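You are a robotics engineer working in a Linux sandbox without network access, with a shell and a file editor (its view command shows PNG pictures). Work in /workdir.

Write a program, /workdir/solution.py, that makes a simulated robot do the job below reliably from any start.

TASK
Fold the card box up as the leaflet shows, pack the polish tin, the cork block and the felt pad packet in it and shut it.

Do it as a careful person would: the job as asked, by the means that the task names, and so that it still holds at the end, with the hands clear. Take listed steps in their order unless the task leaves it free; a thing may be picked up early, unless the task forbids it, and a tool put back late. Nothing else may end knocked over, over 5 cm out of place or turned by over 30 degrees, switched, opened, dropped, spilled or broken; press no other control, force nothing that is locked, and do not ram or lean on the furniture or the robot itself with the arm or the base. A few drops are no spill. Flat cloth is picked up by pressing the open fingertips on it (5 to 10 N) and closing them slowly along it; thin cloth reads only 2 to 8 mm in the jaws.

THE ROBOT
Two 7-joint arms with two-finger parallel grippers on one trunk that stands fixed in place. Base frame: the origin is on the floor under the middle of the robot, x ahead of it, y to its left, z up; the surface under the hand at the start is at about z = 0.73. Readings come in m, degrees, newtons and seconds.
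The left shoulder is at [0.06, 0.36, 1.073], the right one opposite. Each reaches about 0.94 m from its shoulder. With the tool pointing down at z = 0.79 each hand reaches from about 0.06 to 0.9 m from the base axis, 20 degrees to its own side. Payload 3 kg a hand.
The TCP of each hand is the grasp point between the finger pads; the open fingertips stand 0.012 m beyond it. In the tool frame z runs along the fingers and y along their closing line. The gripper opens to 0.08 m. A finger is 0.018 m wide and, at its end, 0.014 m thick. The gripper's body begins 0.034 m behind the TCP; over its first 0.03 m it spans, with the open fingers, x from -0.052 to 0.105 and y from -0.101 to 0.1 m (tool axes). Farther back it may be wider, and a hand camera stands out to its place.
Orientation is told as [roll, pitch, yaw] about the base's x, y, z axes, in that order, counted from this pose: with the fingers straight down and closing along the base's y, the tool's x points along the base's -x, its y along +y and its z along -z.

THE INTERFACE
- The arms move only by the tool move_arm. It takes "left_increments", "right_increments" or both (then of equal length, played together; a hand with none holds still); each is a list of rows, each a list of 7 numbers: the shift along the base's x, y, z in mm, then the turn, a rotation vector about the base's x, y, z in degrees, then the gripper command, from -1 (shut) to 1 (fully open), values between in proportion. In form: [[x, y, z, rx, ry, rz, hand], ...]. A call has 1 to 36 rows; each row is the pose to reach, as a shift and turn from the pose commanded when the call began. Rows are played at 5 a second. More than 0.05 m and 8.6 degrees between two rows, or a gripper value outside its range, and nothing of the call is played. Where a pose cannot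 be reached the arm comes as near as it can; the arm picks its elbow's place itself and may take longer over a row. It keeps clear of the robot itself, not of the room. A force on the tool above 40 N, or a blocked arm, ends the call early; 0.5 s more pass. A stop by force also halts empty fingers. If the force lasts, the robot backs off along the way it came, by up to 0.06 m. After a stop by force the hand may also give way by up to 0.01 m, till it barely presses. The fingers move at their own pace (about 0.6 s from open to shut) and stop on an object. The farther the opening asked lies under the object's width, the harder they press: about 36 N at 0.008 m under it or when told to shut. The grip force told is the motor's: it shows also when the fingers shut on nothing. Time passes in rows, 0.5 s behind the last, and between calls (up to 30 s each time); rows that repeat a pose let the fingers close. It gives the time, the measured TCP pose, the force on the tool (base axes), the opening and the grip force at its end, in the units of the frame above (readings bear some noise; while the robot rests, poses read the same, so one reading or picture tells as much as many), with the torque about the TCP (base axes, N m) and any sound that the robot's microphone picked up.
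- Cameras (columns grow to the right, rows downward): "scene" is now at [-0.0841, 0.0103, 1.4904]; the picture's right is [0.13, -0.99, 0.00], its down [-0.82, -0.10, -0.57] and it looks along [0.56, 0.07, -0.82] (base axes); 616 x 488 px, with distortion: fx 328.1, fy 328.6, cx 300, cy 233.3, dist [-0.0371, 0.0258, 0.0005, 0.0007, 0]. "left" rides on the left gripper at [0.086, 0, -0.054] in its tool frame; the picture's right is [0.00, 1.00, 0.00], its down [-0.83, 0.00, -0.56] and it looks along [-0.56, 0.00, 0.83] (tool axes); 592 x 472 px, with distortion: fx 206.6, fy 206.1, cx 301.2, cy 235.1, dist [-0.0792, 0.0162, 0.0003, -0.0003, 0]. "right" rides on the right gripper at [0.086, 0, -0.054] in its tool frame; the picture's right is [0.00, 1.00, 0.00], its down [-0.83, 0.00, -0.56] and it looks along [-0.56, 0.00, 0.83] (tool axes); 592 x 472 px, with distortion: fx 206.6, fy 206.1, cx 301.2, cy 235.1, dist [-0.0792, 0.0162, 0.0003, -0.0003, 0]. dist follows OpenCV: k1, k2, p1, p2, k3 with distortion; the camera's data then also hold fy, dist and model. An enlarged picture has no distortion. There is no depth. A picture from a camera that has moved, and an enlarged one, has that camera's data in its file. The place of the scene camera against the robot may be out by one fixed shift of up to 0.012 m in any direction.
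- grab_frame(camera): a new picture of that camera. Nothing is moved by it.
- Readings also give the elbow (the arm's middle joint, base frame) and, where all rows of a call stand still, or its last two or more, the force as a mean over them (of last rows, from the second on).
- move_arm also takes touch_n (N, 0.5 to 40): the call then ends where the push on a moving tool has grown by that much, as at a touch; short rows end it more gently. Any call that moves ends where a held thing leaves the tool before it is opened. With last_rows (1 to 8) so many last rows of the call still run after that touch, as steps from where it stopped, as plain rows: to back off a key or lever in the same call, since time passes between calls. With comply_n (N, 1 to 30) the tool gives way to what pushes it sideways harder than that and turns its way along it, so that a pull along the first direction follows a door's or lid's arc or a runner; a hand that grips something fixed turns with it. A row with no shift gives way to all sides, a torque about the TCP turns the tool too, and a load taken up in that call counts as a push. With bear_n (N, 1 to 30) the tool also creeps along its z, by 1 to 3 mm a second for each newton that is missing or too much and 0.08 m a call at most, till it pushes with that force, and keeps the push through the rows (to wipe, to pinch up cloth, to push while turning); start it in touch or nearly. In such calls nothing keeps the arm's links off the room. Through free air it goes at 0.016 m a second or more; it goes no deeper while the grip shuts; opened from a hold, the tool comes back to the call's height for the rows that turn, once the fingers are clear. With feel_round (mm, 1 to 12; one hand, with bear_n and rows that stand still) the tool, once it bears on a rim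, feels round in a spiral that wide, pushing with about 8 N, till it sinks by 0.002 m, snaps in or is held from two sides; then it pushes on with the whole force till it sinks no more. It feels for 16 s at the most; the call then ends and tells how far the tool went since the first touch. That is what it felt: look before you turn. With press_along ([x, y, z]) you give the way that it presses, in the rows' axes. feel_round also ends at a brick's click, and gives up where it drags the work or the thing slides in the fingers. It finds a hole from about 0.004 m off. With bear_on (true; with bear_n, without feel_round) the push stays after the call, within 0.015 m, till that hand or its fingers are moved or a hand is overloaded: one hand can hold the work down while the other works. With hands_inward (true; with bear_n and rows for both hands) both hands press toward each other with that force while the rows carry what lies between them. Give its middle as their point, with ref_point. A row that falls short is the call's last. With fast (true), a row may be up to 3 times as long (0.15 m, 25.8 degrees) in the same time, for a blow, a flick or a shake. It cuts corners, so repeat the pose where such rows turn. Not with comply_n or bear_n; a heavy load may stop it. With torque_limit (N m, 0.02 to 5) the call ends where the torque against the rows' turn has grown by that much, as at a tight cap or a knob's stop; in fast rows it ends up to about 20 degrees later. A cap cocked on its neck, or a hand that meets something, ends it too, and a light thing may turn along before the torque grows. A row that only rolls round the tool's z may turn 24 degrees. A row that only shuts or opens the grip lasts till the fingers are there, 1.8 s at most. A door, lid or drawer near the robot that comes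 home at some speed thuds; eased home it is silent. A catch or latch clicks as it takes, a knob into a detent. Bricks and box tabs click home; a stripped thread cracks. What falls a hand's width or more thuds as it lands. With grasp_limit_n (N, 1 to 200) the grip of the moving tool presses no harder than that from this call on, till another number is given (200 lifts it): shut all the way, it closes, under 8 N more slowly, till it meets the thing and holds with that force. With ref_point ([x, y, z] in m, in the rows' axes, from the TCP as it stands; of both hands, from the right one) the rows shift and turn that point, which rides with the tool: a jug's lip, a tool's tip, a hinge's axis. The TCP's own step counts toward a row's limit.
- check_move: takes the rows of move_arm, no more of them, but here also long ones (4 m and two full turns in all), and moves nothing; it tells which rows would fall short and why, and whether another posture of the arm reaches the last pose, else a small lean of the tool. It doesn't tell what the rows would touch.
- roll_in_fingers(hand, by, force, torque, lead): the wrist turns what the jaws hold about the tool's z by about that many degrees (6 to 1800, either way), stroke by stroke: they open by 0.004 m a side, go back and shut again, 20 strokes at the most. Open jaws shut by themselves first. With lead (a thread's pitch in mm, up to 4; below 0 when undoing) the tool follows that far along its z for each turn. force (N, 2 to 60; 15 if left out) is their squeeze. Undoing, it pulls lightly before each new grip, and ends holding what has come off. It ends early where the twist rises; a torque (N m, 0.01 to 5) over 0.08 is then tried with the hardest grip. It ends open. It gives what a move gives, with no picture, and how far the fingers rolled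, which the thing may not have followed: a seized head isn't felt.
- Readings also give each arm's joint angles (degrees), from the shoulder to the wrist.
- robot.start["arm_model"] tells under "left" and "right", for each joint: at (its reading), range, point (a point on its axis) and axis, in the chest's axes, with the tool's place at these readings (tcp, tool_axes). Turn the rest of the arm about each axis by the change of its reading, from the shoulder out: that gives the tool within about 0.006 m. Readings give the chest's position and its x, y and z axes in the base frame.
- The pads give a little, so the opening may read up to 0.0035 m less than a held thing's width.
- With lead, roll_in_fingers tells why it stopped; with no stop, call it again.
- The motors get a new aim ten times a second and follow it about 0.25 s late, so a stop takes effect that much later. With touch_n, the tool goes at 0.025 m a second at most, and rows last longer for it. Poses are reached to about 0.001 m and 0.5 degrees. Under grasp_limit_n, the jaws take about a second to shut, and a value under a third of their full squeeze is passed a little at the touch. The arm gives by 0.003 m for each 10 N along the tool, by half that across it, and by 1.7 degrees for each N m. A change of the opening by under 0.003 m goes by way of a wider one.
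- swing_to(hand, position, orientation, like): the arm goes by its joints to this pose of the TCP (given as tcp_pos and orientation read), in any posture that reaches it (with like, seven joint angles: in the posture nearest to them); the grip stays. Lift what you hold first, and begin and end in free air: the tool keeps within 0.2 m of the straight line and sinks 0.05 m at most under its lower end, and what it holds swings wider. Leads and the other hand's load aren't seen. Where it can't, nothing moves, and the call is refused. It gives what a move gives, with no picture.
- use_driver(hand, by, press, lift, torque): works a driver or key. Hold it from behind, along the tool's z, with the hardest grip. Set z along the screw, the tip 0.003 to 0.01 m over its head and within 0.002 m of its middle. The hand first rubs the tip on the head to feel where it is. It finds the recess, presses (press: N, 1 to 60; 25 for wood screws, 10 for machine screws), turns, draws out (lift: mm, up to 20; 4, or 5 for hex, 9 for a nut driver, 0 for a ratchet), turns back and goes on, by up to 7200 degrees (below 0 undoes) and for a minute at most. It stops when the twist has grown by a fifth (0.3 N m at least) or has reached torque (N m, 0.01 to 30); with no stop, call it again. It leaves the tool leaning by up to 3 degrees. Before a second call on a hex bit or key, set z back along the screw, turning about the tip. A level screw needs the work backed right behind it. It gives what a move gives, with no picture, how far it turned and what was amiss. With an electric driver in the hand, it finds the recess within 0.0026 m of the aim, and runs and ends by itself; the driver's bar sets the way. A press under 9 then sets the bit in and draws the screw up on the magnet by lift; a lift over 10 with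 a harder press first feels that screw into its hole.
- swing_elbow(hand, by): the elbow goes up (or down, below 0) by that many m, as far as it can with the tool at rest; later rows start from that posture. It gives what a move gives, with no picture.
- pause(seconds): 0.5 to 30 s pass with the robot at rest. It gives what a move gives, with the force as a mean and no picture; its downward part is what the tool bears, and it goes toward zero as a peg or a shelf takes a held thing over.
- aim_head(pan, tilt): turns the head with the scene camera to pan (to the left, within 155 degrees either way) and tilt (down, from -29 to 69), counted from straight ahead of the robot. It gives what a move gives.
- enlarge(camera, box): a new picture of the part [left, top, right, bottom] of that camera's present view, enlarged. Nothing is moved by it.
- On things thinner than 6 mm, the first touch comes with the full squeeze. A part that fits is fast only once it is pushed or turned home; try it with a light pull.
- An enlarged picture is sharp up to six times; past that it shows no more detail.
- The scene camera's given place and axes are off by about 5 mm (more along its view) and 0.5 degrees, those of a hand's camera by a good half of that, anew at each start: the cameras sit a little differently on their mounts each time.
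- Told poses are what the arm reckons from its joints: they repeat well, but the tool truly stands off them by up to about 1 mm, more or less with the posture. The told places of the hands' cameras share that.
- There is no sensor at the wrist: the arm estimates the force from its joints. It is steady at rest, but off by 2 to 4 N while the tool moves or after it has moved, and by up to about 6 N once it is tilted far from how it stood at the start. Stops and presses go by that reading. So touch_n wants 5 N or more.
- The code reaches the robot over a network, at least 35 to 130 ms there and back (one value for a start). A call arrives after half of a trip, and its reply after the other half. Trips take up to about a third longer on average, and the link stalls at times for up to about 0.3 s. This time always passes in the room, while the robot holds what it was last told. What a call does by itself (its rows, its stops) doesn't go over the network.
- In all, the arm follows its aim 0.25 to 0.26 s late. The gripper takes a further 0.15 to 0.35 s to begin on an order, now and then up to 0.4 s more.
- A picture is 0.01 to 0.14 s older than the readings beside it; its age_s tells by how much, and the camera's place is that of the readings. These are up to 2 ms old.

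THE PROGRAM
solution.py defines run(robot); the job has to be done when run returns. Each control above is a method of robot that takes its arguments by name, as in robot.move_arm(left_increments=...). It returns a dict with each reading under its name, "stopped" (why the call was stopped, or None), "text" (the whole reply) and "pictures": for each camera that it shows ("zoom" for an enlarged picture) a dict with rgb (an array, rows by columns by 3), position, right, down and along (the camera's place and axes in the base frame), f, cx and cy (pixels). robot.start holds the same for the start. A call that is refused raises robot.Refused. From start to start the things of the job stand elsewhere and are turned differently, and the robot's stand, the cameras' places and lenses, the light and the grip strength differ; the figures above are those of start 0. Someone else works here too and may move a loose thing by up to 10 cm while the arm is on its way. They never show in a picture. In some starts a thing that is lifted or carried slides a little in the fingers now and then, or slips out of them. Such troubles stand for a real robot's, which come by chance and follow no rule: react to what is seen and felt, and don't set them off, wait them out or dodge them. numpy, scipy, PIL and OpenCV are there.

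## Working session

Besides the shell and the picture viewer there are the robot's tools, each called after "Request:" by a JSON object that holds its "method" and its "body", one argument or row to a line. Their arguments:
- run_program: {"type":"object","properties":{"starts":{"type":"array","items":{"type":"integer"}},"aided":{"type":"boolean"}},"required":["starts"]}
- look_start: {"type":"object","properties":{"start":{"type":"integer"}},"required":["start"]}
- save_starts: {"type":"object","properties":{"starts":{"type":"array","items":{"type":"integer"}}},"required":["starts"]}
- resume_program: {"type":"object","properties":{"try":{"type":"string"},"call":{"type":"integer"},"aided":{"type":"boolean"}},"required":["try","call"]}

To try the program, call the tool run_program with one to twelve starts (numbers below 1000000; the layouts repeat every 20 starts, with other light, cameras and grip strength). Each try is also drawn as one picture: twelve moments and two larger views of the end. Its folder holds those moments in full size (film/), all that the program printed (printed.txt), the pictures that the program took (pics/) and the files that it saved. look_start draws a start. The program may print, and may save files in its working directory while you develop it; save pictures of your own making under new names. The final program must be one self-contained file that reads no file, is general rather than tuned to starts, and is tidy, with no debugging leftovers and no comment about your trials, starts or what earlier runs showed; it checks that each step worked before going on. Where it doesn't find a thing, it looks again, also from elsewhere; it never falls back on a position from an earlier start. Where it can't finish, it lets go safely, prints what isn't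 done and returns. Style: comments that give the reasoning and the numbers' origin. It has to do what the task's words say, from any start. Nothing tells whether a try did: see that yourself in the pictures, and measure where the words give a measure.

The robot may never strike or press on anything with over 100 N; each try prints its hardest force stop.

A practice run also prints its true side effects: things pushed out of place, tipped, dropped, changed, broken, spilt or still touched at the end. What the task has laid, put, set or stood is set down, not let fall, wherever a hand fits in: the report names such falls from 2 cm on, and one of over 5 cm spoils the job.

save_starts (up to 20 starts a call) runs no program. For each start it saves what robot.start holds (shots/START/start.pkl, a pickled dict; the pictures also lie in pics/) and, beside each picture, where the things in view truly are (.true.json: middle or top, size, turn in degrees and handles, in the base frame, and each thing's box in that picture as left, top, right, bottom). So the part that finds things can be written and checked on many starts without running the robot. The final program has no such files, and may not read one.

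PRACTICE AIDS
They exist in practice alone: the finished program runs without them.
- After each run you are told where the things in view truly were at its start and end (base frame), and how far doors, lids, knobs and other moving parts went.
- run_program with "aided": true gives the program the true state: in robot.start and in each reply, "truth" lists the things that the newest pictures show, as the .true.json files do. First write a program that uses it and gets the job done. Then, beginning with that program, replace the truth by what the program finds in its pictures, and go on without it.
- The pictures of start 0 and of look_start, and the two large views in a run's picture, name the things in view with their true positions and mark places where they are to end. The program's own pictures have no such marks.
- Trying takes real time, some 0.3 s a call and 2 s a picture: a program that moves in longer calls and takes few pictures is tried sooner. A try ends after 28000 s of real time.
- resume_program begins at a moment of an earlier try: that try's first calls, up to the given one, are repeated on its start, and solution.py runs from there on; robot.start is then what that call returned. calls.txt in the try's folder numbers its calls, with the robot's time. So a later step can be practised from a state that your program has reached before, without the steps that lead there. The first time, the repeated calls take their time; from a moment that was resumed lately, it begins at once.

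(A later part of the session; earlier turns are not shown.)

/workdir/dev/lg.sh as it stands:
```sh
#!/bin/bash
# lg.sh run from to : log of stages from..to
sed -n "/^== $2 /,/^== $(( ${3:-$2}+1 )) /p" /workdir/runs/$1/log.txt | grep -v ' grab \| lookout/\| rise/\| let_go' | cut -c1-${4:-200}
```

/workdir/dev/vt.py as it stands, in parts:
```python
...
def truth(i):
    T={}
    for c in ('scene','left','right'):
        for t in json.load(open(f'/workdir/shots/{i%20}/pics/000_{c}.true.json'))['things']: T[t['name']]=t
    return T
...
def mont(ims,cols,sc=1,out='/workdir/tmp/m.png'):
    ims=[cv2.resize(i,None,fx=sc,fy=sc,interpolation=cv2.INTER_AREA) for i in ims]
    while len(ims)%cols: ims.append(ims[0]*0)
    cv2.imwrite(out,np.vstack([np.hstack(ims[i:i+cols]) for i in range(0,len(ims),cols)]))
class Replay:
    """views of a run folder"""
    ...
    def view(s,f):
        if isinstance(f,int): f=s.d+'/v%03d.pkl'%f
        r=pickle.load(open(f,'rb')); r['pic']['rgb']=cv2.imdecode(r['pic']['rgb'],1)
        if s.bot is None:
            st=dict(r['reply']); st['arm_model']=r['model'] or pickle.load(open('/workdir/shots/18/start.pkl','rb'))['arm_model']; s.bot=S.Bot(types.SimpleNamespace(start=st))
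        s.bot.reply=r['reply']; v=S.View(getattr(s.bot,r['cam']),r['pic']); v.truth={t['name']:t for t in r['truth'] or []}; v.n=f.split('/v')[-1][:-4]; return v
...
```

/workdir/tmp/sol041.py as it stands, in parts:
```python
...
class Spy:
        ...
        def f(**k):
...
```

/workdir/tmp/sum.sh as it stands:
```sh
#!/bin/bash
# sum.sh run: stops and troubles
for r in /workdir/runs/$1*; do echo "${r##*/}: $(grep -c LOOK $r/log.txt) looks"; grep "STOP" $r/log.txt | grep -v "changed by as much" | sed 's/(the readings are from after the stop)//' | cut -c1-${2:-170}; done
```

Request:
{"method": "run_program", "body": {
  "starts": [36,37,38,39,20,21,22,34],
  "aided": true
}}

```text
start 36: the program ran to its end; ended at 775 s after 436 calls; force stops 0; side effects: none; picture: runs/041_start36/film.png
truly, at the start (base frame, m): card box middle [0.634, -0.103, 0.731], turned 35.0 degrees; polish tin middle [0.512, -0.365, 0.74], turned 27.0 degrees; card box inside top [0.633, -0.102, 0.733], turned 35.0 degrees; cork block middle [0.742, -0.363, 0.739], turned -115.0 degrees; felt pad packet middle [0.676, 0.331, 0.74], turned 121.0 degrees; card box right lid wing middle [0.585, 0.143, 0.731], turned to 0.0 degrees (shut 90.0, open 0.0); card box left side middle [0.544, -0.167, 0.731], turned to 0.0 degrees (shut 90.0, open 0.0); card box left front ear middle [0.612, -0.263, 0.731], turned to -0.0 degrees (shut 90.0, open 0.0); card box right back ear middle [0.658, 0.055, 0.731], turned to 0.0 degrees (shut 90.0, open 0.0); card box lid middle [0.504, 0.082, 0.731], turned to -0.0 degrees (shut 90.0, open 0.0); card box lid flap middle [0.443, 0.169, 0.731], turned to 0.0 degrees (shut 90.0, open 0.0); card box left back ear middle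 [0.478, -0.072, 0.731], turned to 0.0 degrees (shut 90.0, open 0.0); card box back wall middle [0.568, -0.008, 0.731], turned to -0.0 degrees (shut 90.0, open 0.0); leaflet middle [0.939, 0.11, 0.863], turned -73.0 degrees; card box right side middle [0.725, -0.039, 0.731], turned to 0.0 degrees (shut 90.0, open 0.0); card box front wall middle [0.701, -0.198, 0.731], turned to -0.0 degrees (shut 90.0, open 0.0)
truly, at the end (base frame, m): card box middle [0.532, -0.101, 0.731], turned 2.0 degrees; card box wall top middle [0.534, -0.19, 0.78], turned to 90.1 degrees (shut 90.0, open 0.0); card box front wall middle [0.534, -0.193, 0.756], turned to 89.4 degrees (shut 90.0, open 0.0); card box lid middle [0.531, -0.094, 0.776], turned to 94.6 degrees (shut 90.0, open 0.0); card box back wall middle [0.529, -0.008, 0.756], turned to 87.6 degrees (shut 90.0, open 0.0); card box left side middle [0.445, -0.103, 0.756], turned to 89.9 degrees (shut 90.0, open 0.0); card box right side middle [0.618, -0.099, 0.756], turned to 89.6 degrees (shut 90.0, open 0.0); leaflet middle [0.939, 0.11, 0.863], turned -73.0 degrees
truly, parts that move: card box right lid wing turns from 90 (shut) to 0 (open) degrees: 0 at the start, 0 to 168.7 on the way, 98 at the end; card box left side turns from 90 (shut) to 0 (open) degrees: 0 at the start, -0.6 to 156.6 on the way, 89.9 at the end; card box left front ear turns from 90 (shut) to 0 (open) degrees: -0 at the start, -64.5 to 148.6 on the way, 89.6 at the end; card box right back ear turns from 90 (shut) to 0 (open) degrees: 0 at the start, -36 to 159.9 on the way, 89.8 at the end; card box lid turns from 90 (shut) to 0 (open) degrees: -0 at the start, -1 to 94.6 on the way, 94.6 at the end; card box lid flap turns from 90 (shut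) to 0 (open) degrees: 0 at the start, 0 to 130.8 on the way, 85.1 at the end; card box left back ear turns from 90 (shut) to 0 (open) degrees: 0 at the start, -64.4 to 159.8 on the way, 89.5 at the end; card box back wall turns from 90 (shut) to 0 (open) degrees: -0 at the start, -0.2 to 87.6 on the way, 87.6 at the end
Moving the felt pad packet: the felt pad packet has slipped
Moving the polish tin: stopped in row 7 (right hand): the held thing left the tool; the commanded pose is now the measured one
done

start 37: the program ran to its end; ended at 657 s after 373 calls; force stops 0; side effects: none; picture: runs/041_start37/film.png
truly, at the start (base frame, m): card box middle [0.53, -0.098, 0.731], turned 20.0 degrees; polish tin middle [0.411, -0.44, 0.74], turned -147.0 degrees; card box inside top [0.53, -0.096, 0.733], turned 20.0 degrees; cork block middle [0.584, -0.385, 0.739], turned 122.0 degrees; felt pad packet middle [0.566, 0.355, 0.74], turned 58.0 degrees; card box back wall middle [0.491, 0.011, 0.731], turned to -0.0 degrees (shut 90.0, open 0.0); card box lid middle [0.453, 0.115, 0.731], turned to 0.0 degrees (shut 90.0, open 0.0); card box left front ear middle [0.466, -0.246, 0.731], turned to -0.0 degrees (shut 90.0, open 0.0); card box right lid wing middle [0.547, 0.153, 0.731], turned to 0.0 degrees (shut 90.0, open 0.0); card box right back ear middle [0.595, 0.048, 0.731], turned to 0.0 degrees (shut 90.0, open 0.0); card box left lid wing middle [0.357, 0.084, 0.731], turned to 0.0 degrees (shut 90.0, open 0.0); card box left back ear middle [0.387, -0.027, 0.731], turned to 0.0 degrees (shut 90.0, open 0.0); card box inner wall middle [0.588, -0.257, 0.731], turned to 0.0 degrees (shut 90.0, open 0.0); card box wall top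 middle [0.579, -0.232, 0.731], turned to -0.0 degrees (shut 90.0, open 0.0); card box lid flap middle [0.417, 0.215, 0.731], turned to 0.0 degrees (shut 90.0, open 0.0); card box front wall middle [0.57, -0.206, 0.731], turned to -0.0 degrees (shut 90.0, open 0.0)
truly, at the end (base frame, m): card box middle [0.47, -0.106, 0.731], turned 1.0 degrees; card box wall top middle [0.472, -0.194, 0.779], turned to 91.1 degrees (shut 90.0, open 0.0); card box front wall middle [0.472, -0.198, 0.756], turned to 89.4 degrees (shut 90.0, open 0.0); card box lid flap middle [0.472, -0.186, 0.754], turned to 85.2 degrees (shut 90.0, open 0.0); card box lid middle [0.47, -0.099, 0.776], turned to 94.5 degrees (shut 90.0, open 0.0); card box back wall middle [0.467, -0.013, 0.756], turned to 87.6 degrees (shut 90.0, open 0.0); card box left lid wing middle [0.39, -0.103, 0.758], turned to 98.5 degrees (shut 90.0, open 0.0); card box left side middle [0.383, -0.108, 0.756], turned to 89.6 degrees (shut 90.0, open 0.0); card box right side middle [0.556, -0.104, 0.756], turned to 89.6 degrees (shut 90.0, open 0.0); leaflet middle [0.822, -0.079, 0.863], turned -91.0 degrees
truly, parts that move: card box back wall turns from 90 (shut) to 0 (open) degrees: -0 at the start, -0.7 to 87.6 on the way, 87.6 at the end; card box lid turns from 90 (shut) to 0 (open) degrees: 0 at the start, -1.3 to 94.5 on the way, 94.5 at the end; card box left front ear turns from 90 (shut) to 0 (open) degrees: -0 at the start, -64.4 to 148.9 on the way, 89.6 at the end; card box right lid wing turns from 90 (shut) to 0 (open) degrees: 0 at the start, 0 to 169.3 on the way, 98 at the end; card box right back ear turns from 90 (shut) to 0 (open) degrees: 0 at the start, -62.9 to 159 on the way, 89.5 at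 the end; card box left lid wing turns from 90 (shut) to 0 (open) degrees: 0 at the start, 0 to 170.5 on the way, 98.5 at the end; card box left back ear turns from 90 (shut) to 0 (open) degrees: 0 at the start, -64.4 to 161.2 on the way, 89.5 at the end; card box inner wall turns from 90 (shut) to 0 (open) degrees: 0 at the start, -1.2 to 110 on the way, 88 at the end
done

start 38: the program ran to its end; ended at 665 s after 366 calls; force stops 0; side effects: none; picture: runs/041_start38/film.png
truly, at the start (base frame, m): card box middle [0.617, -0.029, 0.731], turned 1.0 degrees; polish tin middle [0.541, -0.353, 0.74], turned 129.0 degrees; card box inside top [0.617, -0.027, 0.733], turned 1.0 degrees; cork block middle [0.659, -0.32, 0.739], turned 30.0 degrees; felt pad packet middle [0.55, 0.424, 0.74], turned 58.0 degrees; card box inner wall middle [0.621, -0.199, 0.731], turned to 0.0 degrees (shut 90.0, open 0.0); card box left front ear middle [0.509, -0.148, 0.731], turned to -0.0 degrees (shut 90.0, open 0.0); card box wall top middle [0.62, -0.172, 0.731], turned to -0.0 degrees (shut 90.0, open 0.0); card box back wall middle [0.615, 0.087, 0.731], turned to -0.0 degrees (shut 90.0, open 0.0); card box lid middle [0.612, 0.198, 0.731], turned to 0.0 degrees (shut 90.0, open 0.0); card box front wall middle [0.62, -0.144, 0.731], turned to -0.0 degrees (shut 90.0, open 0.0); card box right lid wing middle [0.713, 0.203, 0.731], turned to 0.0 degrees (shut 90.0, open 0.0); card box right back ear middle [0.725, 0.089, 0.731], turned to 0.0 degrees (shut 90.0, open 0.0); leaflet middle [0.875, 0.05, 0.863], turned -80.0 degrees; card box left lid wing middle [0.511, 0.199, 0.731], turned to 0.0 degrees (shut 90.0, open 0.0); card box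 left back ear middle [0.504, 0.084, 0.731], turned to 0.0 degrees (shut 90.0, open 0.0)
truly, at the end (base frame, m): card box middle [0.487, -0.11, 0.731], turned 1.0 degrees; card box wall top middle [0.489, -0.198, 0.779], turned to 92.3 degrees (shut 90.0, open 0.0); card box front wall middle [0.489, -0.202, 0.756], turned to 89.4 degrees (shut 90.0, open 0.0); card box inner wall middle [0.489, -0.195, 0.756], turned to 86.8 degrees (shut 90.0, open 0.0); card box lid flap middle [0.489, -0.19, 0.754], turned to 85.4 degrees (shut 90.0, open 0.0); card box lid middle [0.487, -0.103, 0.776], turned to 94.3 degrees (shut 90.0, open 0.0); card box back wall middle [0.485, -0.017, 0.756], turned to 87.8 degrees (shut 90.0, open 0.0); card box left lid wing middle [0.407, -0.107, 0.758], turned to 97.9 degrees (shut 90.0, open 0.0); card box right side middle [0.573, -0.108, 0.756], turned to 89.6 degrees (shut 90.0, open 0.0); card box left side middle [0.4, -0.112, 0.756], turned to 89.6 degrees (shut 90.0, open 0.0); leaflet middle [0.875, 0.05, 0.863], turned -80.0 degrees
truly, parts that move: card box inner wall turns from 90 (shut) to 0 (open) degrees: 0 at the start, -1.1 to 104.7 on the way, 86.8 at the end; card box left front ear turns from 90 (shut) to 0 (open) degrees: -0 at the start, -59.3 to 148.7 on the way, 89.6 at the end; card box wall top turns from 90 (shut) to 0 (open) degrees: -0 at the start, -0 to 97.8 on the way, 92.3 at the end; card box back wall turns from 90 (shut) to 0 (open) degrees: -0 at the start, -0.2 to 87.8 on the way, 87.8 at the end; card box lid turns from 90 (shut) to 0 (open) degrees: 0 at the start, -0.9 to 94.3 on the way, 94.3 at the end; card box front wall turns from 90 (shut) to 0 (open) degrees: -0 at the start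, -0 to 90.9 on the way, 89.4 at the end; card box right lid wing turns from 90 (shut) to 0 (open) degrees: 0 at the start, 0 to 168.9 on the way, 97.9 at the end; card box right back ear turns from 90 (shut) to 0 (open) degrees: 0 at the start, -60.2 to 158.1 on the way, 89.4 at the end
done

start 39: the program ran to its end; ended at 701 s after 388 calls; force stops 3, the hardest at 40 N; side effects: none; picture: runs/041_start39/film.png
truly, at the start (base frame, m): card box middle [0.491, 0.088, 0.731], turned 11.0 degrees; polish tin middle [0.547, -0.174, 0.74], turned -131.0 degrees; card box inside top [0.49, 0.09, 0.733], turned 11.0 degrees; cork block middle [0.423, -0.269, 0.739], turned 8.0 degrees; felt pad packet middle [0.666, 0.395, 0.74], turned -17.0 degrees; card box right back ear middle [0.576, 0.223, 0.731], turned to 0.0 degrees (shut 90.0, open 0.0); card box right lid wing middle [0.544, 0.333, 0.731], turned to 0.0 degrees (shut 90.0, open 0.0); card box back wall middle [0.468, 0.202, 0.731], turned to -0.0 degrees (shut 90.0, open 0.0); card box lid middle [0.446, 0.31, 0.731], turned to 0.0 degrees (shut 90.0, open 0.0); card box right side middle [0.599, 0.11, 0.731], turned to 0.0 degrees (shut 90.0, open 0.0); leaflet middle [0.845, 0.13, 0.863], turned -94.0 degrees; card box inner wall middle [0.524, -0.078, 0.731], turned to 0.0 degrees (shut 90.0, open 0.0); card box wall top middle [0.519, -0.052, 0.731], turned to -0.0 degrees (shut 90.0, open 0.0); card box lid flap middle [0.425, 0.414, 0.731], turned to 0.0 degrees (shut 90.0, open 0.0); card box front wall middle [0.513, -0.025, 0.731], turned to -0.0 degrees (shut 90.0, open 0.0); card box right front ear middle [0.622, -0.005, 0.731], turned to -0.0 degrees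 (shut 90.0, open 0.0)
truly, at the end (base frame, m): card box inside top [0.476, -0.106, 0.733], turned 0.0 degrees; card box wall top middle [0.475, -0.197, 0.779], turned to 91.1 degrees (shut 90.0, open 0.0); card box front wall middle [0.475, -0.2, 0.756], turned to 89.4 degrees (shut 90.0, open 0.0); card box inner wall middle [0.475, -0.193, 0.756], turned to 88.1 degrees (shut 90.0, open 0.0); card box lid flap middle [0.476, -0.188, 0.754], turned to 85.2 degrees (shut 90.0, open 0.0); card box lid middle [0.476, -0.101, 0.776], turned to 94.5 degrees (shut 90.0, open 0.0); card box back wall middle [0.476, -0.015, 0.756], turned to 87.5 degrees (shut 90.0, open 0.0); card box left lid wing middle [0.397, -0.103, 0.758], turned to 98.0 degrees (shut 90.0, open 0.0); card box left side middle [0.389, -0.108, 0.756], turned to 89.7 degrees (shut 90.0, open 0.0); card box right side middle [0.563, -0.109, 0.756], turned to 89.6 degrees (shut 90.0, open 0.0); leaflet middle [0.845, 0.13, 0.863], turned -94.0 degrees
truly, parts that move: card box right back ear turns from 90 (shut) to 0 (open) degrees: 0 at the start, -48.8 to 158.8 on the way, 89.4 at the end; card box right lid wing turns from 90 (shut) to 0 (open) degrees: 0 at the start, 0 to 170.8 on the way, 99 at the end; card box back wall turns from 90 (shut) to 0 (open) degrees: -0 at the start, -0.4 to 87.5 on the way, 87.5 at the end; card box lid turns from 90 (shut) to 0 (open) degrees: 0 at the start, -1.4 to 94.5 on the way, 94.5 at the end; card box right side turns from 90 (shut) to 0 (open) degrees: 0 at the start, 0 to 152.1 on the way, 89.6 at the end; card box inner wall turns from 90 (shut) to 0 (open) degrees: 0 at the start, -0.9 to 109.8 on the way, 88.1 at the end; card box wall top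 turns from 90 (shut) to 0 (open) degrees: -0 at the start, -0 to 97.8 on the way, 91.1 at the end; card box lid flap turns from 90 (shut) to 0 (open) degrees: 0 at the start, 0 to 130.3 on the way, 85.2 at the end
Placing the blank: stopped in row 4 (left hand): the force on the tool passed its limit at 40 N (the readings are from after the stop); the commanded pose is now the measured one
done

start 20: the program ran to its end; ended at 656 s after 348 calls; force stops 0; side effects: none; picture: runs/041_start20/film.png
truly, at the start (base frame, m): card box middle [0.466, -0.038, 0.731], turned -1.0 degrees; polish tin middle [0.607, -0.302, 0.74], turned 137.0 degrees; card box inside top [0.466, -0.036, 0.733], turned -1.0 degrees; cork block middle [0.368, -0.333, 0.739], turned 13.0 degrees; felt pad packet middle [0.453, 0.5, 0.74], turned 62.0 degrees; card box inner wall middle [0.464, -0.208, 0.731], turned to 0.0 degrees (shut 90.0, open 0.0); card box wall top middle [0.464, -0.181, 0.731], turned to -0.0 degrees (shut 90.0, open 0.0); card box front wall middle [0.464, -0.154, 0.731], turned to -0.0 degrees (shut 90.0, open 0.0); card box right front ear middle [0.575, -0.157, 0.731], turned to -0.0 degrees (shut 90.0, open 0.0); card box left front ear middle [0.354, -0.154, 0.731], turned to -0.0 degrees (shut 90.0, open 0.0); card box right lid wing middle [0.57, 0.19, 0.731], turned to 0.0 degrees (shut 90.0, open 0.0); card box lid middle [0.469, 0.188, 0.731], turned to 0.0 degrees (shut 90.0, open 0.0); card box lid flap middle [0.471, 0.294, 0.731], turned to 0.0 degrees (shut 90.0, open 0.0); card box back wall middle [0.468, 0.078, 0.731], turned to -0.0 degrees (shut 90.0, open 0.0); card box right back ear middle [0.578, 0.076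, 0.731], turned to 0.0 degrees (shut 90.0, open 0.0); card box right side middle [0.577, -0.04, 0.731], turned to 0.0 degrees (shut 90.0, open 0.0)
truly, at the end (base frame, m): card box wall top middle [0.398, -0.198, 0.779], turned to 94.2 degrees (shut 90.0, open 0.0); card box front wall middle [0.398, -0.201, 0.756], turned to 89.4 degrees (shut 90.0, open 0.0); card box inner wall middle [0.398, -0.194, 0.755], turned to 84.9 degrees (shut 90.0, open 0.0); card box lid flap middle [0.399, -0.19, 0.754], turned to 85.4 degrees (shut 90.0, open 0.0); card box lid middle [0.4, -0.102, 0.777], turned to 94.3 degrees (shut 90.0, open 0.0); card box back wall middle [0.402, -0.017, 0.756], turned to 87.6 degrees (shut 90.0, open 0.0); card box left lid wing middle [0.321, -0.103, 0.758], turned to 97.7 degrees (shut 90.0, open 0.0); card box left side middle [0.314, -0.108, 0.756], turned to 89.7 degrees (shut 90.0, open 0.0); card box right side middle [0.487, -0.111, 0.756], turned to 89.7 degrees (shut 90.0, open 0.0); leaflet middle [0.818, 0.144, 0.863], turned -107.0 degrees
truly, parts that move: card box inner wall turns from 90 (shut) to 0 (open) degrees: 0 at the start, -1.3 to 107.6 on the way, 84.9 at the end; card box wall top turns from 90 (shut) to 0 (open) degrees: -0 at the start, -0 to 97.9 on the way, 94.2 at the end; card box front wall turns from 90 (shut) to 0 (open) degrees: -0 at the start, -0 to 90.5 on the way, 89.4 at the end; card box right front ear turns from 90 (shut) to 0 (open) degrees: -0 at the start, -62.1 to 145.8 on the way, 89.6 at the end; card box left front ear turns from 90 (shut) to 0 (open) degrees: -0 at the start, -64.9 to 148.3 on the way, 89.6 at the end; card box right lid wing turns from 90 (shut) to 0 (open) degrees: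 0 at the start, 0 to 170.2 on the way, 98.9 at the end; card box lid turns from 90 (shut) to 0 (open) degrees: 0 at the start, -1 to 94.4 on the way, 94.3 at the end; card box lid flap turns from 90 (shut) to 0 (open) degrees: 0 at the start, 0 to 131.9 on the way, 85.4 at the end
done

start 21: the program ran to its end; ended at 643 s after 353 calls; force stops 0; side effects: none; picture: runs/041_start21/film.png
truly, at the start (base frame, m): card box middle [0.619, 0.207, 0.731], turned 172.0 degrees; polish tin middle [0.764, -0.22, 0.74], turned 79.0 degrees; card box inside top [0.619, 0.205, 0.733], turned 172.0 degrees; cork block middle [0.659, -0.213, 0.739], turned 84.0 degrees; felt pad packet middle [0.587, 0.492, 0.74], turned 114.0 degrees; card box lid flap middle [0.571, -0.122, 0.731], turned to 0.0 degrees (shut 90.0, open 0.0); card box lid middle [0.586, -0.017, 0.731], turned to 0.0 degrees (shut 90.0, open 0.0); card box left lid wing middle [0.685, -0.035, 0.731], turned to 0.0 degrees (shut 90.0, open 0.0); card box right side middle [0.51, 0.223, 0.731], turned to 0.0 degrees (shut 90.0, open 0.0); card box right lid wing middle [0.486, -0.005, 0.731], turned to 0.0 degrees (shut 90.0, open 0.0); card box right front ear middle [0.527, 0.339, 0.731], turned to -0.0 degrees (shut 90.0, open 0.0); card box front wall middle [0.636, 0.322, 0.731], turned to -0.0 degrees (shut 90.0, open 0.0); card box right back ear middle [0.493, 0.109, 0.731], turned to 0.0 degrees (shut 90.0, open 0.0); card box wall top middle [0.64, 0.349, 0.731], turned to -0.0 degrees (shut 90.0, open 0.0); card box inner wall middle [0.644, 0.375, 0.731], turned to 0.0 degrees (shut 90.0, open 0.0); card box back wall middle [0.602, 0.093, 0.731], turned to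 -0.0 degrees (shut 90.0, open 0.0)
truly, at the end (base frame, m): card box wall top middle [0.538, 0.192, 0.78], turned to 90.5 degrees (shut 90.0, open 0.0); card box front wall middle [0.539, 0.195, 0.756], turned to 89.4 degrees (shut 90.0, open 0.0); card box lid middle [0.536, 0.096, 0.776], turned to 94.5 degrees (shut 90.0, open 0.0); card box back wall middle [0.533, 0.01, 0.756], turned to 87.5 degrees (shut 90.0, open 0.0); card box right side middle [0.449, 0.106, 0.756], turned to 89.6 degrees (shut 90.0, open 0.0); card box left side middle [0.623, 0.101, 0.756], turned to 89.6 degrees (shut 90.0, open 0.0)
truly, parts that move: card box lid flap turns from 90 (shut) to 0 (open) degrees: 0 at the start, 0 to 129.6 on the way, 85.2 at the end; card box lid turns from 90 (shut) to 0 (open) degrees: 0 at the start, -1 to 94.5 on the way, 94.5 at the end; card box left lid wing turns from 90 (shut) to 0 (open) degrees: 0 at the start, 0 to 169 on the way, 97.9 at the end; card box right side turns from 90 (shut) to 0 (open) degrees: 0 at the start, -1.3 to 151.7 on the way, 89.6 at the end; card box right lid wing turns from 90 (shut) to 0 (open) degrees: 0 at the start, -1.3 to 169.9 on the way, 98.2 at the end; card box right front ear turns from 90 (shut) to 0 (open) degrees: -0 at the start, -47.5 to 149.1 on the way, 89.6 at the end; card box front wall turns from 90 (shut) to 0 (open) degrees: -0 at the start, -0 to 91.3 on the way, 89.4 at the end; card box right back ear turns from 90 (shut) to 0 (open) degrees: 0 at the start, -47.5 to 160.7 on the way, 89.4 at the end
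done

start 22: the program ran to its end; ended at 508 s after 286 calls; force stops 2, the hardest at 40 N; side effects: none; picture: runs/041_start22/film.png
truly, at the start (base frame, m): card box middle [0.624, 0.066, 0.731], turned 12.0 degrees; polish tin middle [0.788, -0.148, 0.74], turned -154.0 degrees; card box inside top [0.624, 0.068, 0.733], turned 12.0 degrees; cork block middle [0.675, -0.195, 0.739], turned 176.0 degrees; felt pad packet middle [0.622, 0.607, 0.74], turned 67.0 degrees; card box left front ear middle [0.54, -0.071, 0.731], turned to -0.0 degrees (shut 90.0, open 0.0); card box inner wall middle [0.659, -0.101, 0.731], turned to 0.0 degrees (shut 90.0, open 0.0); card box wall top middle [0.653, -0.074, 0.731], turned to -0.0 degrees (shut 90.0, open 0.0); card box front wall middle [0.648, -0.047, 0.731], turned to -0.0 degrees (shut 90.0, open 0.0); card box left side middle [0.516, 0.044, 0.731], turned to 0.0 degrees (shut 90.0, open 0.0); card box left lid wing middle [0.479, 0.271, 0.731], turned to 0.0 degrees (shut 90.0, open 0.0); card box left back ear middle [0.493, 0.157, 0.731], turned to 0.0 degrees (shut 90.0, open 0.0); card box lid middle [0.579, 0.288, 0.731], turned to 0.0 degrees (shut 90.0, open 0.0); card box right front ear middle [0.756, -0.027, 0.731], turned to -0.0 degrees (shut 90.0, open 0.0); card box back wall middle [0.601, 0.179, 0.731], turned to -0.0 degrees (shut 90.0, open 0.0); card box lid flap middle [0.557, 0.392, 0.731], turned to 0.0 degrees (shut 90.0, open 0.0)
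truly, at the end (base frame, m): card box middle [0.53, -0.105, 0.731], turned 0.0 degrees; polish tin middle [0.788, -0.148, 0.74], turned -154.0 degrees; card box inside top [0.529, -0.103, 0.733], turned 0.0 degrees; cork block middle [0.757, -0.269, 0.739], turned 179.0 degrees; felt pad packet middle [0.622, 0.607, 0.74], turned 67.0 degrees; card box lid flap middle [0.527, 0.201, 0.825], turned to -26.5 degrees (shut 90.0, open 0.0); card box wall top middle [0.53, -0.193, 0.779], turned to 91.6 degrees (shut 90.0, open 0.0); card box left lid wing middle [0.427, 0.11, 0.779], turned to 0.5 degrees (shut 90.0, open 0.0); card box front wall middle [0.53, -0.197, 0.756], turned to 89.4 degrees (shut 90.0, open 0.0); card box inner wall middle [0.53, -0.189, 0.756], turned to 87.5 degrees (shut 90.0, open 0.0); card box left side middle [0.443, -0.105, 0.756], turned to 89.7 degrees (shut 90.0, open 0.0); card box lid middle [0.528, 0.108, 0.777], turned to 31.9 degrees (shut 90.0, open 0.0); card box right lid wing middle [0.629, 0.112, 0.779], turned to 0.2 degrees (shut 90.0, open 0.0)
truly, parts that move: card box left front ear turns from 90 (shut) to 0 (open) degrees: -0 at the start, -62.5 to 148.1 on the way, 89.6 at the end; card box inner wall turns from 90 (shut) to 0 (open) degrees: 0 at the start, -1.2 to 108.1 on the way, 87.5 at the end; card box wall top turns from 90 (shut) to 0 (open) degrees: -0 at the start, -0 to 97.3 on the way, 91.6 at the end; card box front wall turns from 90 (shut) to 0 (open) degrees: -0 at the start, -0 to 90.9 on the way, 89.4 at the end; card box left side turns from 90 (shut) to 0 (open) degrees: 0 at the start, -1.5 to 156 on the way, 89.7 at the end; card box left lid wing turns from 90 (shut) to 0 (open) degrees: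 0 at the start, 0 to 0.6 on the way, 0.5 at the end; card box left back ear turns from 90 (shut) to 0 (open) degrees: 0 at the start, -62.5 to 161.8 on the way, 93.9 at the end; card box lid turns from 90 (shut) to 0 (open) degrees: 0 at the start, -1.1 to 106 on the way, 31.9 at the end
Stopped: the back wall Raising the back wall did not work

start 34: the program ran to its end; ended at 745 s after 422 calls; force stops 0; side effects: none; picture: runs/041_start34/film.png
truly, at the start (base frame, m): card box middle [0.585, -0.096, 0.731], turned 18.0 degrees; polish tin middle [0.547, -0.355, 0.74], turned 42.0 degrees; card box inside top [0.585, -0.095, 0.733], turned 18.0 degrees; cork block middle [0.601, -0.5, 0.739], turned 160.0 degrees; felt pad packet middle [0.622, 0.309, 0.74], turned 10.0 degrees; card box left front ear middle [0.516, -0.242, 0.731], turned to -0.0 degrees (shut 90.0, open 0.0); card box left lid wing middle [0.419, 0.091, 0.731], turned to 0.0 degrees (shut 90.0, open 0.0); card box left back ear middle [0.445, -0.021, 0.731], turned to 0.0 degrees (shut 90.0, open 0.0); card box lid middle [0.516, 0.119, 0.731], turned to -0.0 degrees (shut 90.0, open 0.0); card box back wall middle [0.55, 0.014, 0.731], turned to -0.0 degrees (shut 90.0, open 0.0); card box inner wall middle [0.638, -0.258, 0.731], turned to 0.0 degrees (shut 90.0, open 0.0); card box left side middle [0.48, -0.13, 0.731], turned to 0.0 degrees (shut 90.0, open 0.0); card box wall top middle [0.629, -0.233, 0.731], turned to -0.0 degrees (shut 90.0, open 0.0); card box lid flap middle [0.483, 0.22, 0.731], turned to 0.0 degrees (shut 90.0, open 0.0); card box front wall middle [0.621, -0.207, 0.731], turned to -0.0 degrees (shut 90.0, open 0.0); card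 box right lid wing middle [0.611, 0.153, 0.731], turned to 0.0 degrees (shut 90.0, open 0.0)
truly, at the end (base frame, m): card box wall top middle [0.525, -0.197, 0.779], turned to 91.3 degrees (shut 90.0, open 0.0); card box front wall middle [0.525, -0.201, 0.756], turned to 89.4 degrees (shut 90.0, open 0.0); card box lid middle [0.527, -0.102, 0.776], turned to 94.6 degrees (shut 90.0, open 0.0); card box back wall middle [0.529, -0.016, 0.756], turned to 87.5 degrees (shut 90.0, open 0.0); card box left side middle [0.44, -0.107, 0.756], turned to 89.6 degrees (shut 90.0, open 0.0); card box right side middle [0.613, -0.11, 0.756], turned to 89.6 degrees (shut 90.0, open 0.0); leaflet middle [0.929, -0.137, 0.863], turned -84.0 degrees
truly, parts that move: card box left front ear turns from 90 (shut) to 0 (open) degrees: -0 at the start, -61.3 to 149 on the way, 89.6 at the end; card box left lid wing turns from 90 (shut) to 0 (open) degrees: 0 at the start, -0.2 to 167.7 on the way, 97.2 at the end; card box left back ear turns from 90 (shut) to 0 (open) degrees: 0 at the start, -61.2 to 161.4 on the way, 89.4 at the end; card box lid turns from 90 (shut) to 0 (open) degrees: -0 at the start, -1.4 to 94.6 on the way, 94.6 at the end; card box back wall turns from 90 (shut) to 0 (open) degrees: -0 at the start, -0.6 to 87.5 on the way, 87.5 at the end; card box inner wall turns from 90 (shut) to 0 (open) degrees: 0 at the start, -1.2 to 107.3 on the way, 87.9 at the end; card box left side turns from 90 (shut) to 0 (open) degrees: 0 at the start, -0.8 to 155.6 on the way, 89.6 at the end; card box wall top turns from 90 (shut) to 0 (open) degrees: -0 at the start, -0 to 98.3 on the way, 91.3 at the end
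Rolling in the inner wall: stopped in row 5 (right hand): the held thing left the tool; the commanded pose is now the measured one
done
```

```bash
cd /workdir; tmp/sum.sh 041; dev/lg.sh 041_start22 6 8 150 | head -90
```

```text
041_start20: 10 looks
041_start21: 10 looks
177  roll_front L(507,182,33.7) F 0,2,1|0,-1,-2  STOP row 11 (left hand): the held thing left the tool box=534,105,y178,t1 Rfe=91 wt=92 Lfe=90 Rs=89 Ls=89 bw=1
041_start22: 9 looks
30  drag L(544,224,18.4) R(580,-51,17.5) F 0,1,5|1,-2,2  STOP row 12 (left hand): F passed its limit at 40 N  box=603,6,y9,t0
31  drag L(535,181,17.2) R(551,-95,17.1) F 2,1,3|1,0,2  STOP row 7 (left hand): F passed its limit at 40 N  box=587,-36,y7,t0
196  roll_front R(501,-183,21.6) F 1,0,0|0,-1,1  STOP row 21 (right hand): the held thing left the tool box=529,-102,y1,t0 iw=61 fw=89
199  roll_front R(501,-183,22.0) F 0,1,0|1,1,3  STOP row 2 (right hand): the held thing left the tool box=529,-100,y1,t0 iw=62
041_start34: 11 looks
211  roll_front R(495,-182,32.8) F -1,-1,0|0,0,1  STOP row 13 (right hand): the held thing left the tool box=526,-109,y-1,t0 iw=33 wt=97
213  roll_front R(495,-185,28.0) F -1,0,1|0,0,0  STOP row 6 (right hand): the held thing left the tool iw=50
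215  roll_front R(496,-187,24.3) F -2,-1,0|-1,0,2  STOP row 5 (right hand): the held thing left the tool box=526,-108,y-1,t0 iw=58
041_start36: 10 looks
234  roll_front R(505,-182,26.0) F 1,1,1|2,1,1  STOP row 16 (right hand): the held thing left the tool box=534,-103,y1,t0 iw=52
381  put/deliver R(585,-297,33.3) F 1,0,1|0,0,1  STOP row 7 (right hand): the held thing left the tool poli=590,-378,740,y27,t0
041_start37: 10 looks
041_start38: 10 looks
188  roll_front R(461,-192,24.1) F -1,-1,2|1,0,1  STOP row 20 (right hand): the held thing left the tool iw=58
041_start39: 10 looks
43  drag L(446,239,17.2) R(479,-37,17.3) F -2,-1,2|0,-2,3  STOP row 13 (left hand): F passed its limit at 40 N  box=495,18,y8,t0
44  drag L(465,139,17.3) R(470,-138,17.2) F 2,0,5|-1,-4,3  STOP row 15 (left hand): F passed its limit at 40 N  box=500,-74,y5,t0 Lw=1
45  drag L(468,127,17.3) R(468,-149,17.5) F 1,-3,4|-2,-1,2  STOP row 4 (left hand): F passed its limit at 40 N  box=500,-85,y5,t0
209  roll_front R(448,-182,34.2) F 0,-3,-1|-1,0,0  STOP row 11 (right hand): the held thing left the tool box=476,-105,y0,t1 iw=43 bw=1
211  roll_front R(449,-187,25.6) F 0,-2,-1|-1,0,0  STOP row 11 (right hand): the held thing left the tool box=476,-106,y0,t0 iw=60 wt=97
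== 6 the back ears t=363 
215 swin ears L(527,66,150.2) F -1,0,-1|-1,-1,0  
216 swin hold_rim/ears R(531,-207,153.8) F 1,0,-2|0,-1,1  
217  hold/hold_rim R(531,-186,72.8) F 2,0,-1|0,0,1  
218  hold/hold_rim R(532,-185,64.8) F 1,2,0|-5,0,19  wt=83 iw=96
219  bear/hold R(532,-185,64.9) F 2,2,1|1,2,17  
220  bear/hold R(532,-185,64.7) F 2,0,1|-1,0,21  wt=84 iw=95
221  ear L(586,-40,40.5) F 0,0,0|0,0,19  wt=86 Rbe=159 iw=93
222 paus ear/ears L(586,-40,40.5) R(531,-185,64.4) F 0,0,0|0,0,19  
223  ear L(596,23,74.6) F 2,-2,0|1,-1,17  wt=87 iw=92 Rbe=92
224  ear L(471,-41,40.1) F 2,1,-2|0,-1,18  Lbe=162
225 paus ear/ears L(471,-41,40.0) R(532,-185,64.4) F 1,1,-2|0,0,18  
226  ear L(459,21,74.5) F 2,1,-2|1,0,16  Lbe=94
227   L(528,67,150.7) F 2,0,-1|0,-1,18  
   LOOK 529.9,-103.6,y0.8 n292 o1.00 far back ear 90, near back ear 90
== 7 the back wall t=408 
234 swin hold_rim/raise_back R(532,-214,151.8) F 2,1,0|-1,-1,0  
235  hold/hold_rim R(531,-191,71.5) F 1,1,0|0,1,1  
236  hold/hold_rim R(531,-191,63.0) F 3,1,0|-6,-1,17  fw=90
237  bear/hold R(531,-191,62.9) F 2,0,0|-3,0,18  wt=88 iw=91 fw=89
238 swin raise_back/back_wall L(524,276,126.8) F 1,-2,-1|-3,-1,18  
239  raise_back R(531,-203,62.5) F 1,0,0|-1,0,17  box=530,-107,y1,t13 wt=89 iw=90 lid=-1
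240  raise_back L(525,237,40.0) F 1,0,-1|-2,1,17  
241  raise_back R(531,-192,62.7) F 2,0,-2|-2,1,17  box=530,-104,y1,t1 fl=1 fw=90 lid=7
242  raise_back L(529,-47,218.1) F 2,0,-2|0,2,16  wt=91 fl=2 iw=88 fw=89 lid=99
243  raise_back L(525,215,102.5) F 0,2,-1|-1,2,16  box=530,-104,y1,t0 fl=-68 lid=40
244  raise_back L(524,273,182.2) F 3,-1,-3|0,2,16  fl=-33
   LOOK 529.6,-105.1,y0.5 n215 o0.96 back wall 12, lid 16
251 swin hold_rim/raise_back R(531,-215,151.9) F 3,0,0|0,1,1  
252  hold/hold_rim R(531,-194,70.8) F 1,0,-1|1,-1,1  
253  hold/hold_rim R(530,-193,62.6) F 0,1,1|-3,-2,13  fw=90
254  bear/hold R(530,-192,62.5) F 0,1,0|-1,-1,18  
255 swin raise_back/back_wall L(526,274,126.7) F 1,-1,-1|-2,0,18  
256  raise_back L(526,236,40.9) F 3,-1,-2|0,-1,20  
257  raise_back L(529,-48,218.7) F 1,1,0|0,0,20  fl=-24 lid=106
258  raise_back L(526,212,102.0) F 2,0,-1|0,0,20  fl=-26 lid=29
259  raise_back L(525,271,181.8) F 3,-1,-2|1,0,18  lid=30
   LOOK 529.3,-105.2,y0.5 n234 o0.98 back wall 7, lid 19
266 swin hold_rim/raise_back R(530,-215,151.7) F 4,-2,1|1,0,1  
267  hold/hold_rim R(530,-193,71.4) F 2,0,0|-1,0,0  
268  hold/hold_rim R(530,-193,62.8) F 2,0,0|-4,-2,16  fw=90
269  bear/hold R(530,-193,62.8) F 2,1,-1|-2,-2,18  
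270 swin raise_back/back_wall L(526,273,127.2) F 0,-1,0|-3,-2,18  
271  raise_back R(531,-205,62.2) F 3,1,-1|0,0,18  box=530,-107,y1,t13 wt=92 fw=89 lid=33
272  raise_back L(526,237,40.4) F 2,0,-1|1,-1,17  
273  raise_back R(530,-193,62.7) F 1,-1,-1|-1,0,18  box=530,-105,y1,t0 lid=35
274  raise_back L(528,-48,218.3) F 2,-1,-1|0,0,17  box=530,-104,y1,t0 lid=85
275  raise_back L(526,212,101.5) F 2,1,-1|-1,0,18  box=530,-105,y1,t0 lid=28
276  raise_back L(525,272,180.7) F 2,-1,-1|0,2,15  lid=32
   LOOK 529.2,-105.5,y0.4 n259 o0.99 back wall -1, lid 33
284 swin rest/part L(379,351,330.4) F 0,2,0|0,-1,1  
286 swin rest/part R(379,-350,330.1) F 0,1,0|0,0,1  
```

View /workdir/runs/041_start22/film.png

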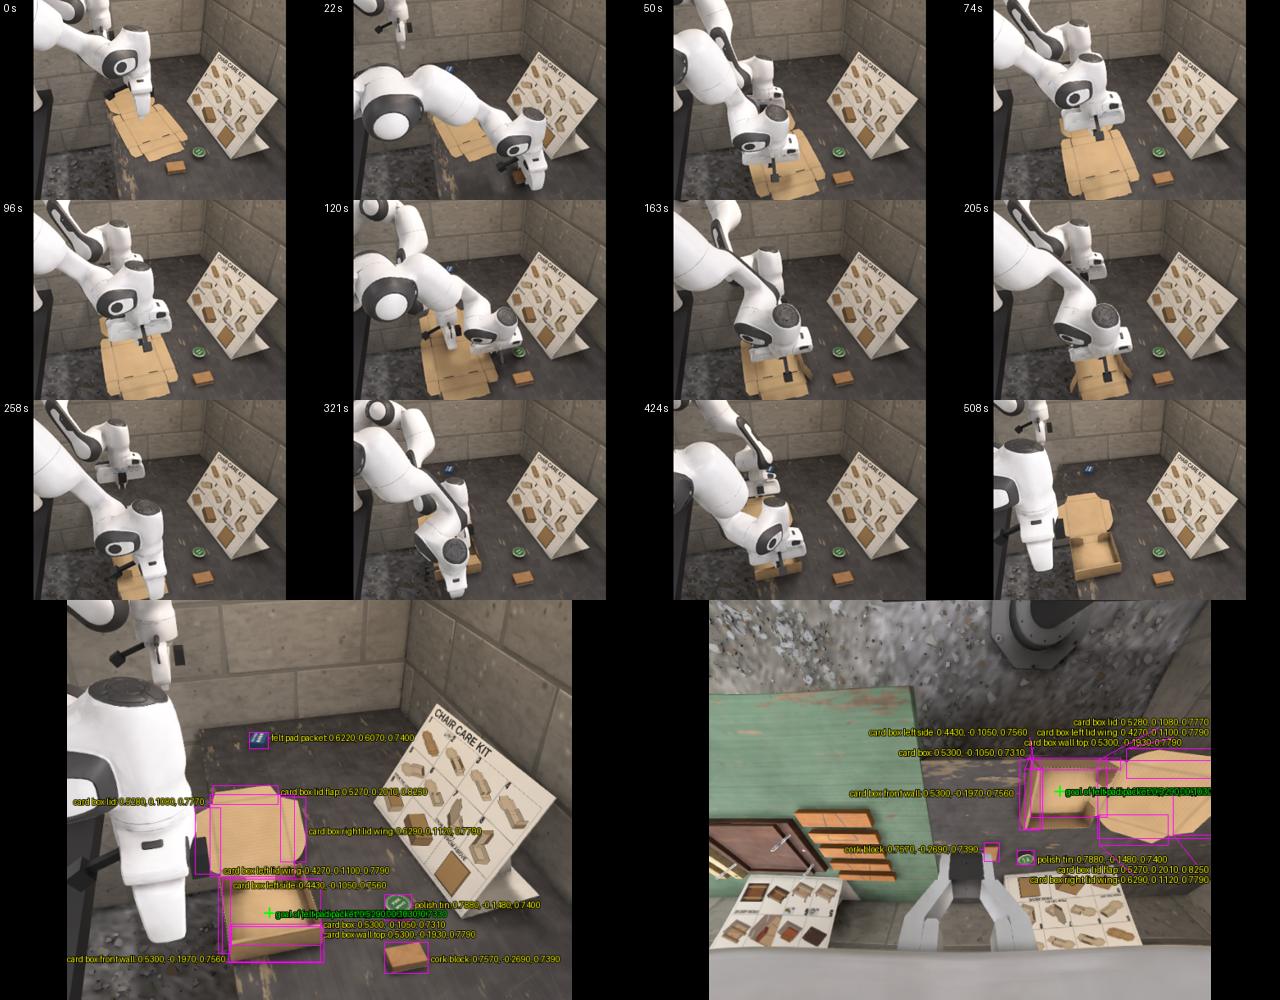

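```bash
cd /workdir && python3 - <<'P'
import re,glob
for d in sorted(glob.glob('runs/03[79]_*')+glob.glob('runs/04[01]_*')):
    st={};out=[];stage=0;k=0
    for l in open(d+'/log.txt'):
        if l.startswith('=='): stage=int(l.split()[1]); continue
        st.update(re.findall(r'(\w+)=(\S+)',l))
        if stage==7 and re.match(r'\d+  raise_back',l) and k<5:
            k+=1
            if k==1: out.append('ears %s %s sides %s %s'%tuple(st.get(x,'0') for x in('Rbe','Lbe','Rs','Ls')))
            out.append('%s/%s/%s'%(st.get('bw','0'),st.get('lid','0'),st['box'].split('t')[1])+(' F'+l.split(' F ')[1].split()[0] if k==4 else ''))
    print(d[5:],' '.join(out))
P
sed -n 1,3p runs/041_start22/joints.txt >/dev/null; python3 - <<'P'
import sys; sys.path.insert(0,'/workdir/dev')
from vt import *
R=Replay('041_start22')
ns=[int(f.split('/v')[-1][:-4]) for f in R.files]; print(ns[-8:])
vs=[R.view(n) for n in ns[-8:-4]]
for v in vs: print(v.n,v.hand.name,{k[9:]:round(t.get('now',0),1) for k,t in v.truth.items() if 'now' in t})
mont([cv2.resize(v.rgb.clip(0,255).astype('u1')[120:380,150:450,::-1],None,fx=2,fy=2,interpolation=cv2.INTER_CUBIC) for v in vs],2)
P
```

```text
037_start0 ears 86 85 sides 90 90 0/-1/13 0/-1/13 0/7/1 0/34/1 F1,1,2|-1,-1,19 0/13/0
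037_start1 ears 85 85 sides 90 89 0/-1/12 0/-1/12 0/7/1 0/25/0 F-3,0,18|5,-1,-1 0/9/0
037_start14 
037_start2 
039_start10 ears 85 85 sides 89 90 0/-1/13 0/-1/13 0/7/1 0/22/0 F-2,1,1|-1,-2,19 0/7/0
039_start3 ears 86 85 sides 90 89 0/-1/14 0/-1/14 0/7/1 0/93/3 F1,-2,17|4,1,-1 0/38/0
039_start4 
039_start5 ears 85 88 sides 90 90 0/-1/14 0/-1/14 0/7/1 0/34/1 F-1,3,0|-1,-1,25 0/13/0
039_start6 ears 85 84 sides 90 90 0/-1/14 0/-2/14 0/7/1 0/31/1 F-2,0,21|-1,-2,0 0/11/0
039_start7 ears 84 86 sides 90 90 0/-1/13 0/-1/13 0/7/1 0/38/2 F-1,0,-2|-2,-1,20 0/15/0
039_start8 ears 86 85 sides 90 90 0/-1/11 0/-1/11 0/7/0 0/26/0 F-3,0,1|-3,-2,19 0/10/0
039_start9 ears 84 86 sides 89 89 0/-1/11 0/-1/11 0/8/0 0/22/0 F-1,0,2|-1,0,18 0/7/0
040_start11 ears 91 92 sides 90 90 0/-1/13 0/-1/13 0/7/1 0/28/1 F0,0,-1|0,-1,16 0/10/0
040_start12 ears 91 93 sides 90 90 0/-1/12 0/-1/12 0/7/1 0/33/1 F1,-2,0|0,-1,19 0/13/0
040_start13 ears 91 94 sides 90 90 0/-1/13 0/-1/13 0/7/1 0/26/1 F-2,2,1|1,0,20 0/9/0
040_start15 ears 91 93 sides 89 90 0/-1/13 0/-1/13 0/7/1 0/36/1 F0,4,0|-1,-2,17 0/14/0
040_start3 ears 92 92 sides 90 89 0/-1/11 0/-1/11 0/8/0 86/22/0 F-1,0,14|2,2,0 86/8/0
040_start4 ears 91 93 sides 90 90 0/-1/13 0/-1/13 0/7/1 0/26/0 F0,0,3|-2,0,20 0/9/0
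040_start5 ears 91 95 sides 90 90 0/-1/13 0/-1/13 0/7/1 0/37/1 F-2,5,-1|-1,0,16 0/14/0
040_start6 ears 93 91 sides 90 90 0/-1/13 0/-1/13 0/7/1 0/33/1 F0,2,21|0,-3,0 0/12/0
041_start20 ears 90 94 sides 90 90 0/-1/13 0/-1/13 0/7/1 0/36/1 F-2,2,-1|1,-1,18 0/14/0
041_start21 ears 93 90 sides 89 89 0/-1/12 0/-1/12 0/7/0 0/31/1 F-1,1,20|0,-1,-2 0/12/0
041_start22 ears 92 94 sides 89 90 0/-1/13 0/-1/13 0/7/1 0/99/1 F2,0,-2|0,2,16 0/40/0
041_start34 ears 91 94 sides 89 90 0/-1/12 0/-1/12 0/8/0 0/24/0 F-2,0,-1|0,-1,17 0/8/0
041_start36 ears 93 93 sides 89 90 0/-1/12 0/-1/12 0/7/1 0/26/0 F2,1,2|1,0,18 0/9/0
041_start37 ears 92 94 sides 90 90 0/-1/13 0/-1/13 0/7/1 0/34/1 F-2,0,-1|0,-1,17 0/13/0
041_start38 ears 91 92 sides 89 90 0/-1/13 0/-1/13 0/7/1 0/20/0 F3,-1,1|-1,2,18 0/6/0
041_start39 ears 92 95 sides 89 90 0/-1/11 0/-1/12 0/8/0 0/24/0 F-2,1,4|-1,0,19 0/8/0
[232, 233, 249, 250, 264, 265, 281, 282]
232 left {'wall top': 87.2, 'front wall': 89.4, 'inner wall': 91.9, 'left front ear': 89.6, 'right front ear': 89.6, 'lid': 0.0, 'lid flap': 0.4, 'left lid wing': 0.5, 'right lid wing': 0.3, 'left side': 89.7, 'right side': 89.1}
233 right {'wall top': 87.2, 'front wall': 89.4, 'inner wall': 91.9, 'left front ear': 89.6, 'right front ear': 89.6, 'lid': 0.0, 'lid flap': 0.4, 'left lid wing': 0.5, 'right lid wing': 0.3, 'left side': 89.7, 'right side': 89.1}
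249 left {'lid flap': -33.4, 'wall top': 90.8, 'lid': 34.1, 'front wall': 89.4, 'inner wall': 88.4, 'right front ear': 89.6, 'left front ear': 89.6, 'left lid wing': 0.5, 'right lid wing': 0.3, 'left side': 89.7, 'right side': 89.4}
250 right {'lid flap': -33.4, 'wall top': 90.8, 'lid': 34.1, 'front wall': 89.4, 'inner wall': 88.4, 'right front ear': 89.6, 'left front ear': 89.6, 'left lid wing': 0.5, 'right lid wing': 0.3, 'left side': 89.7, 'right side': 89.4}
```

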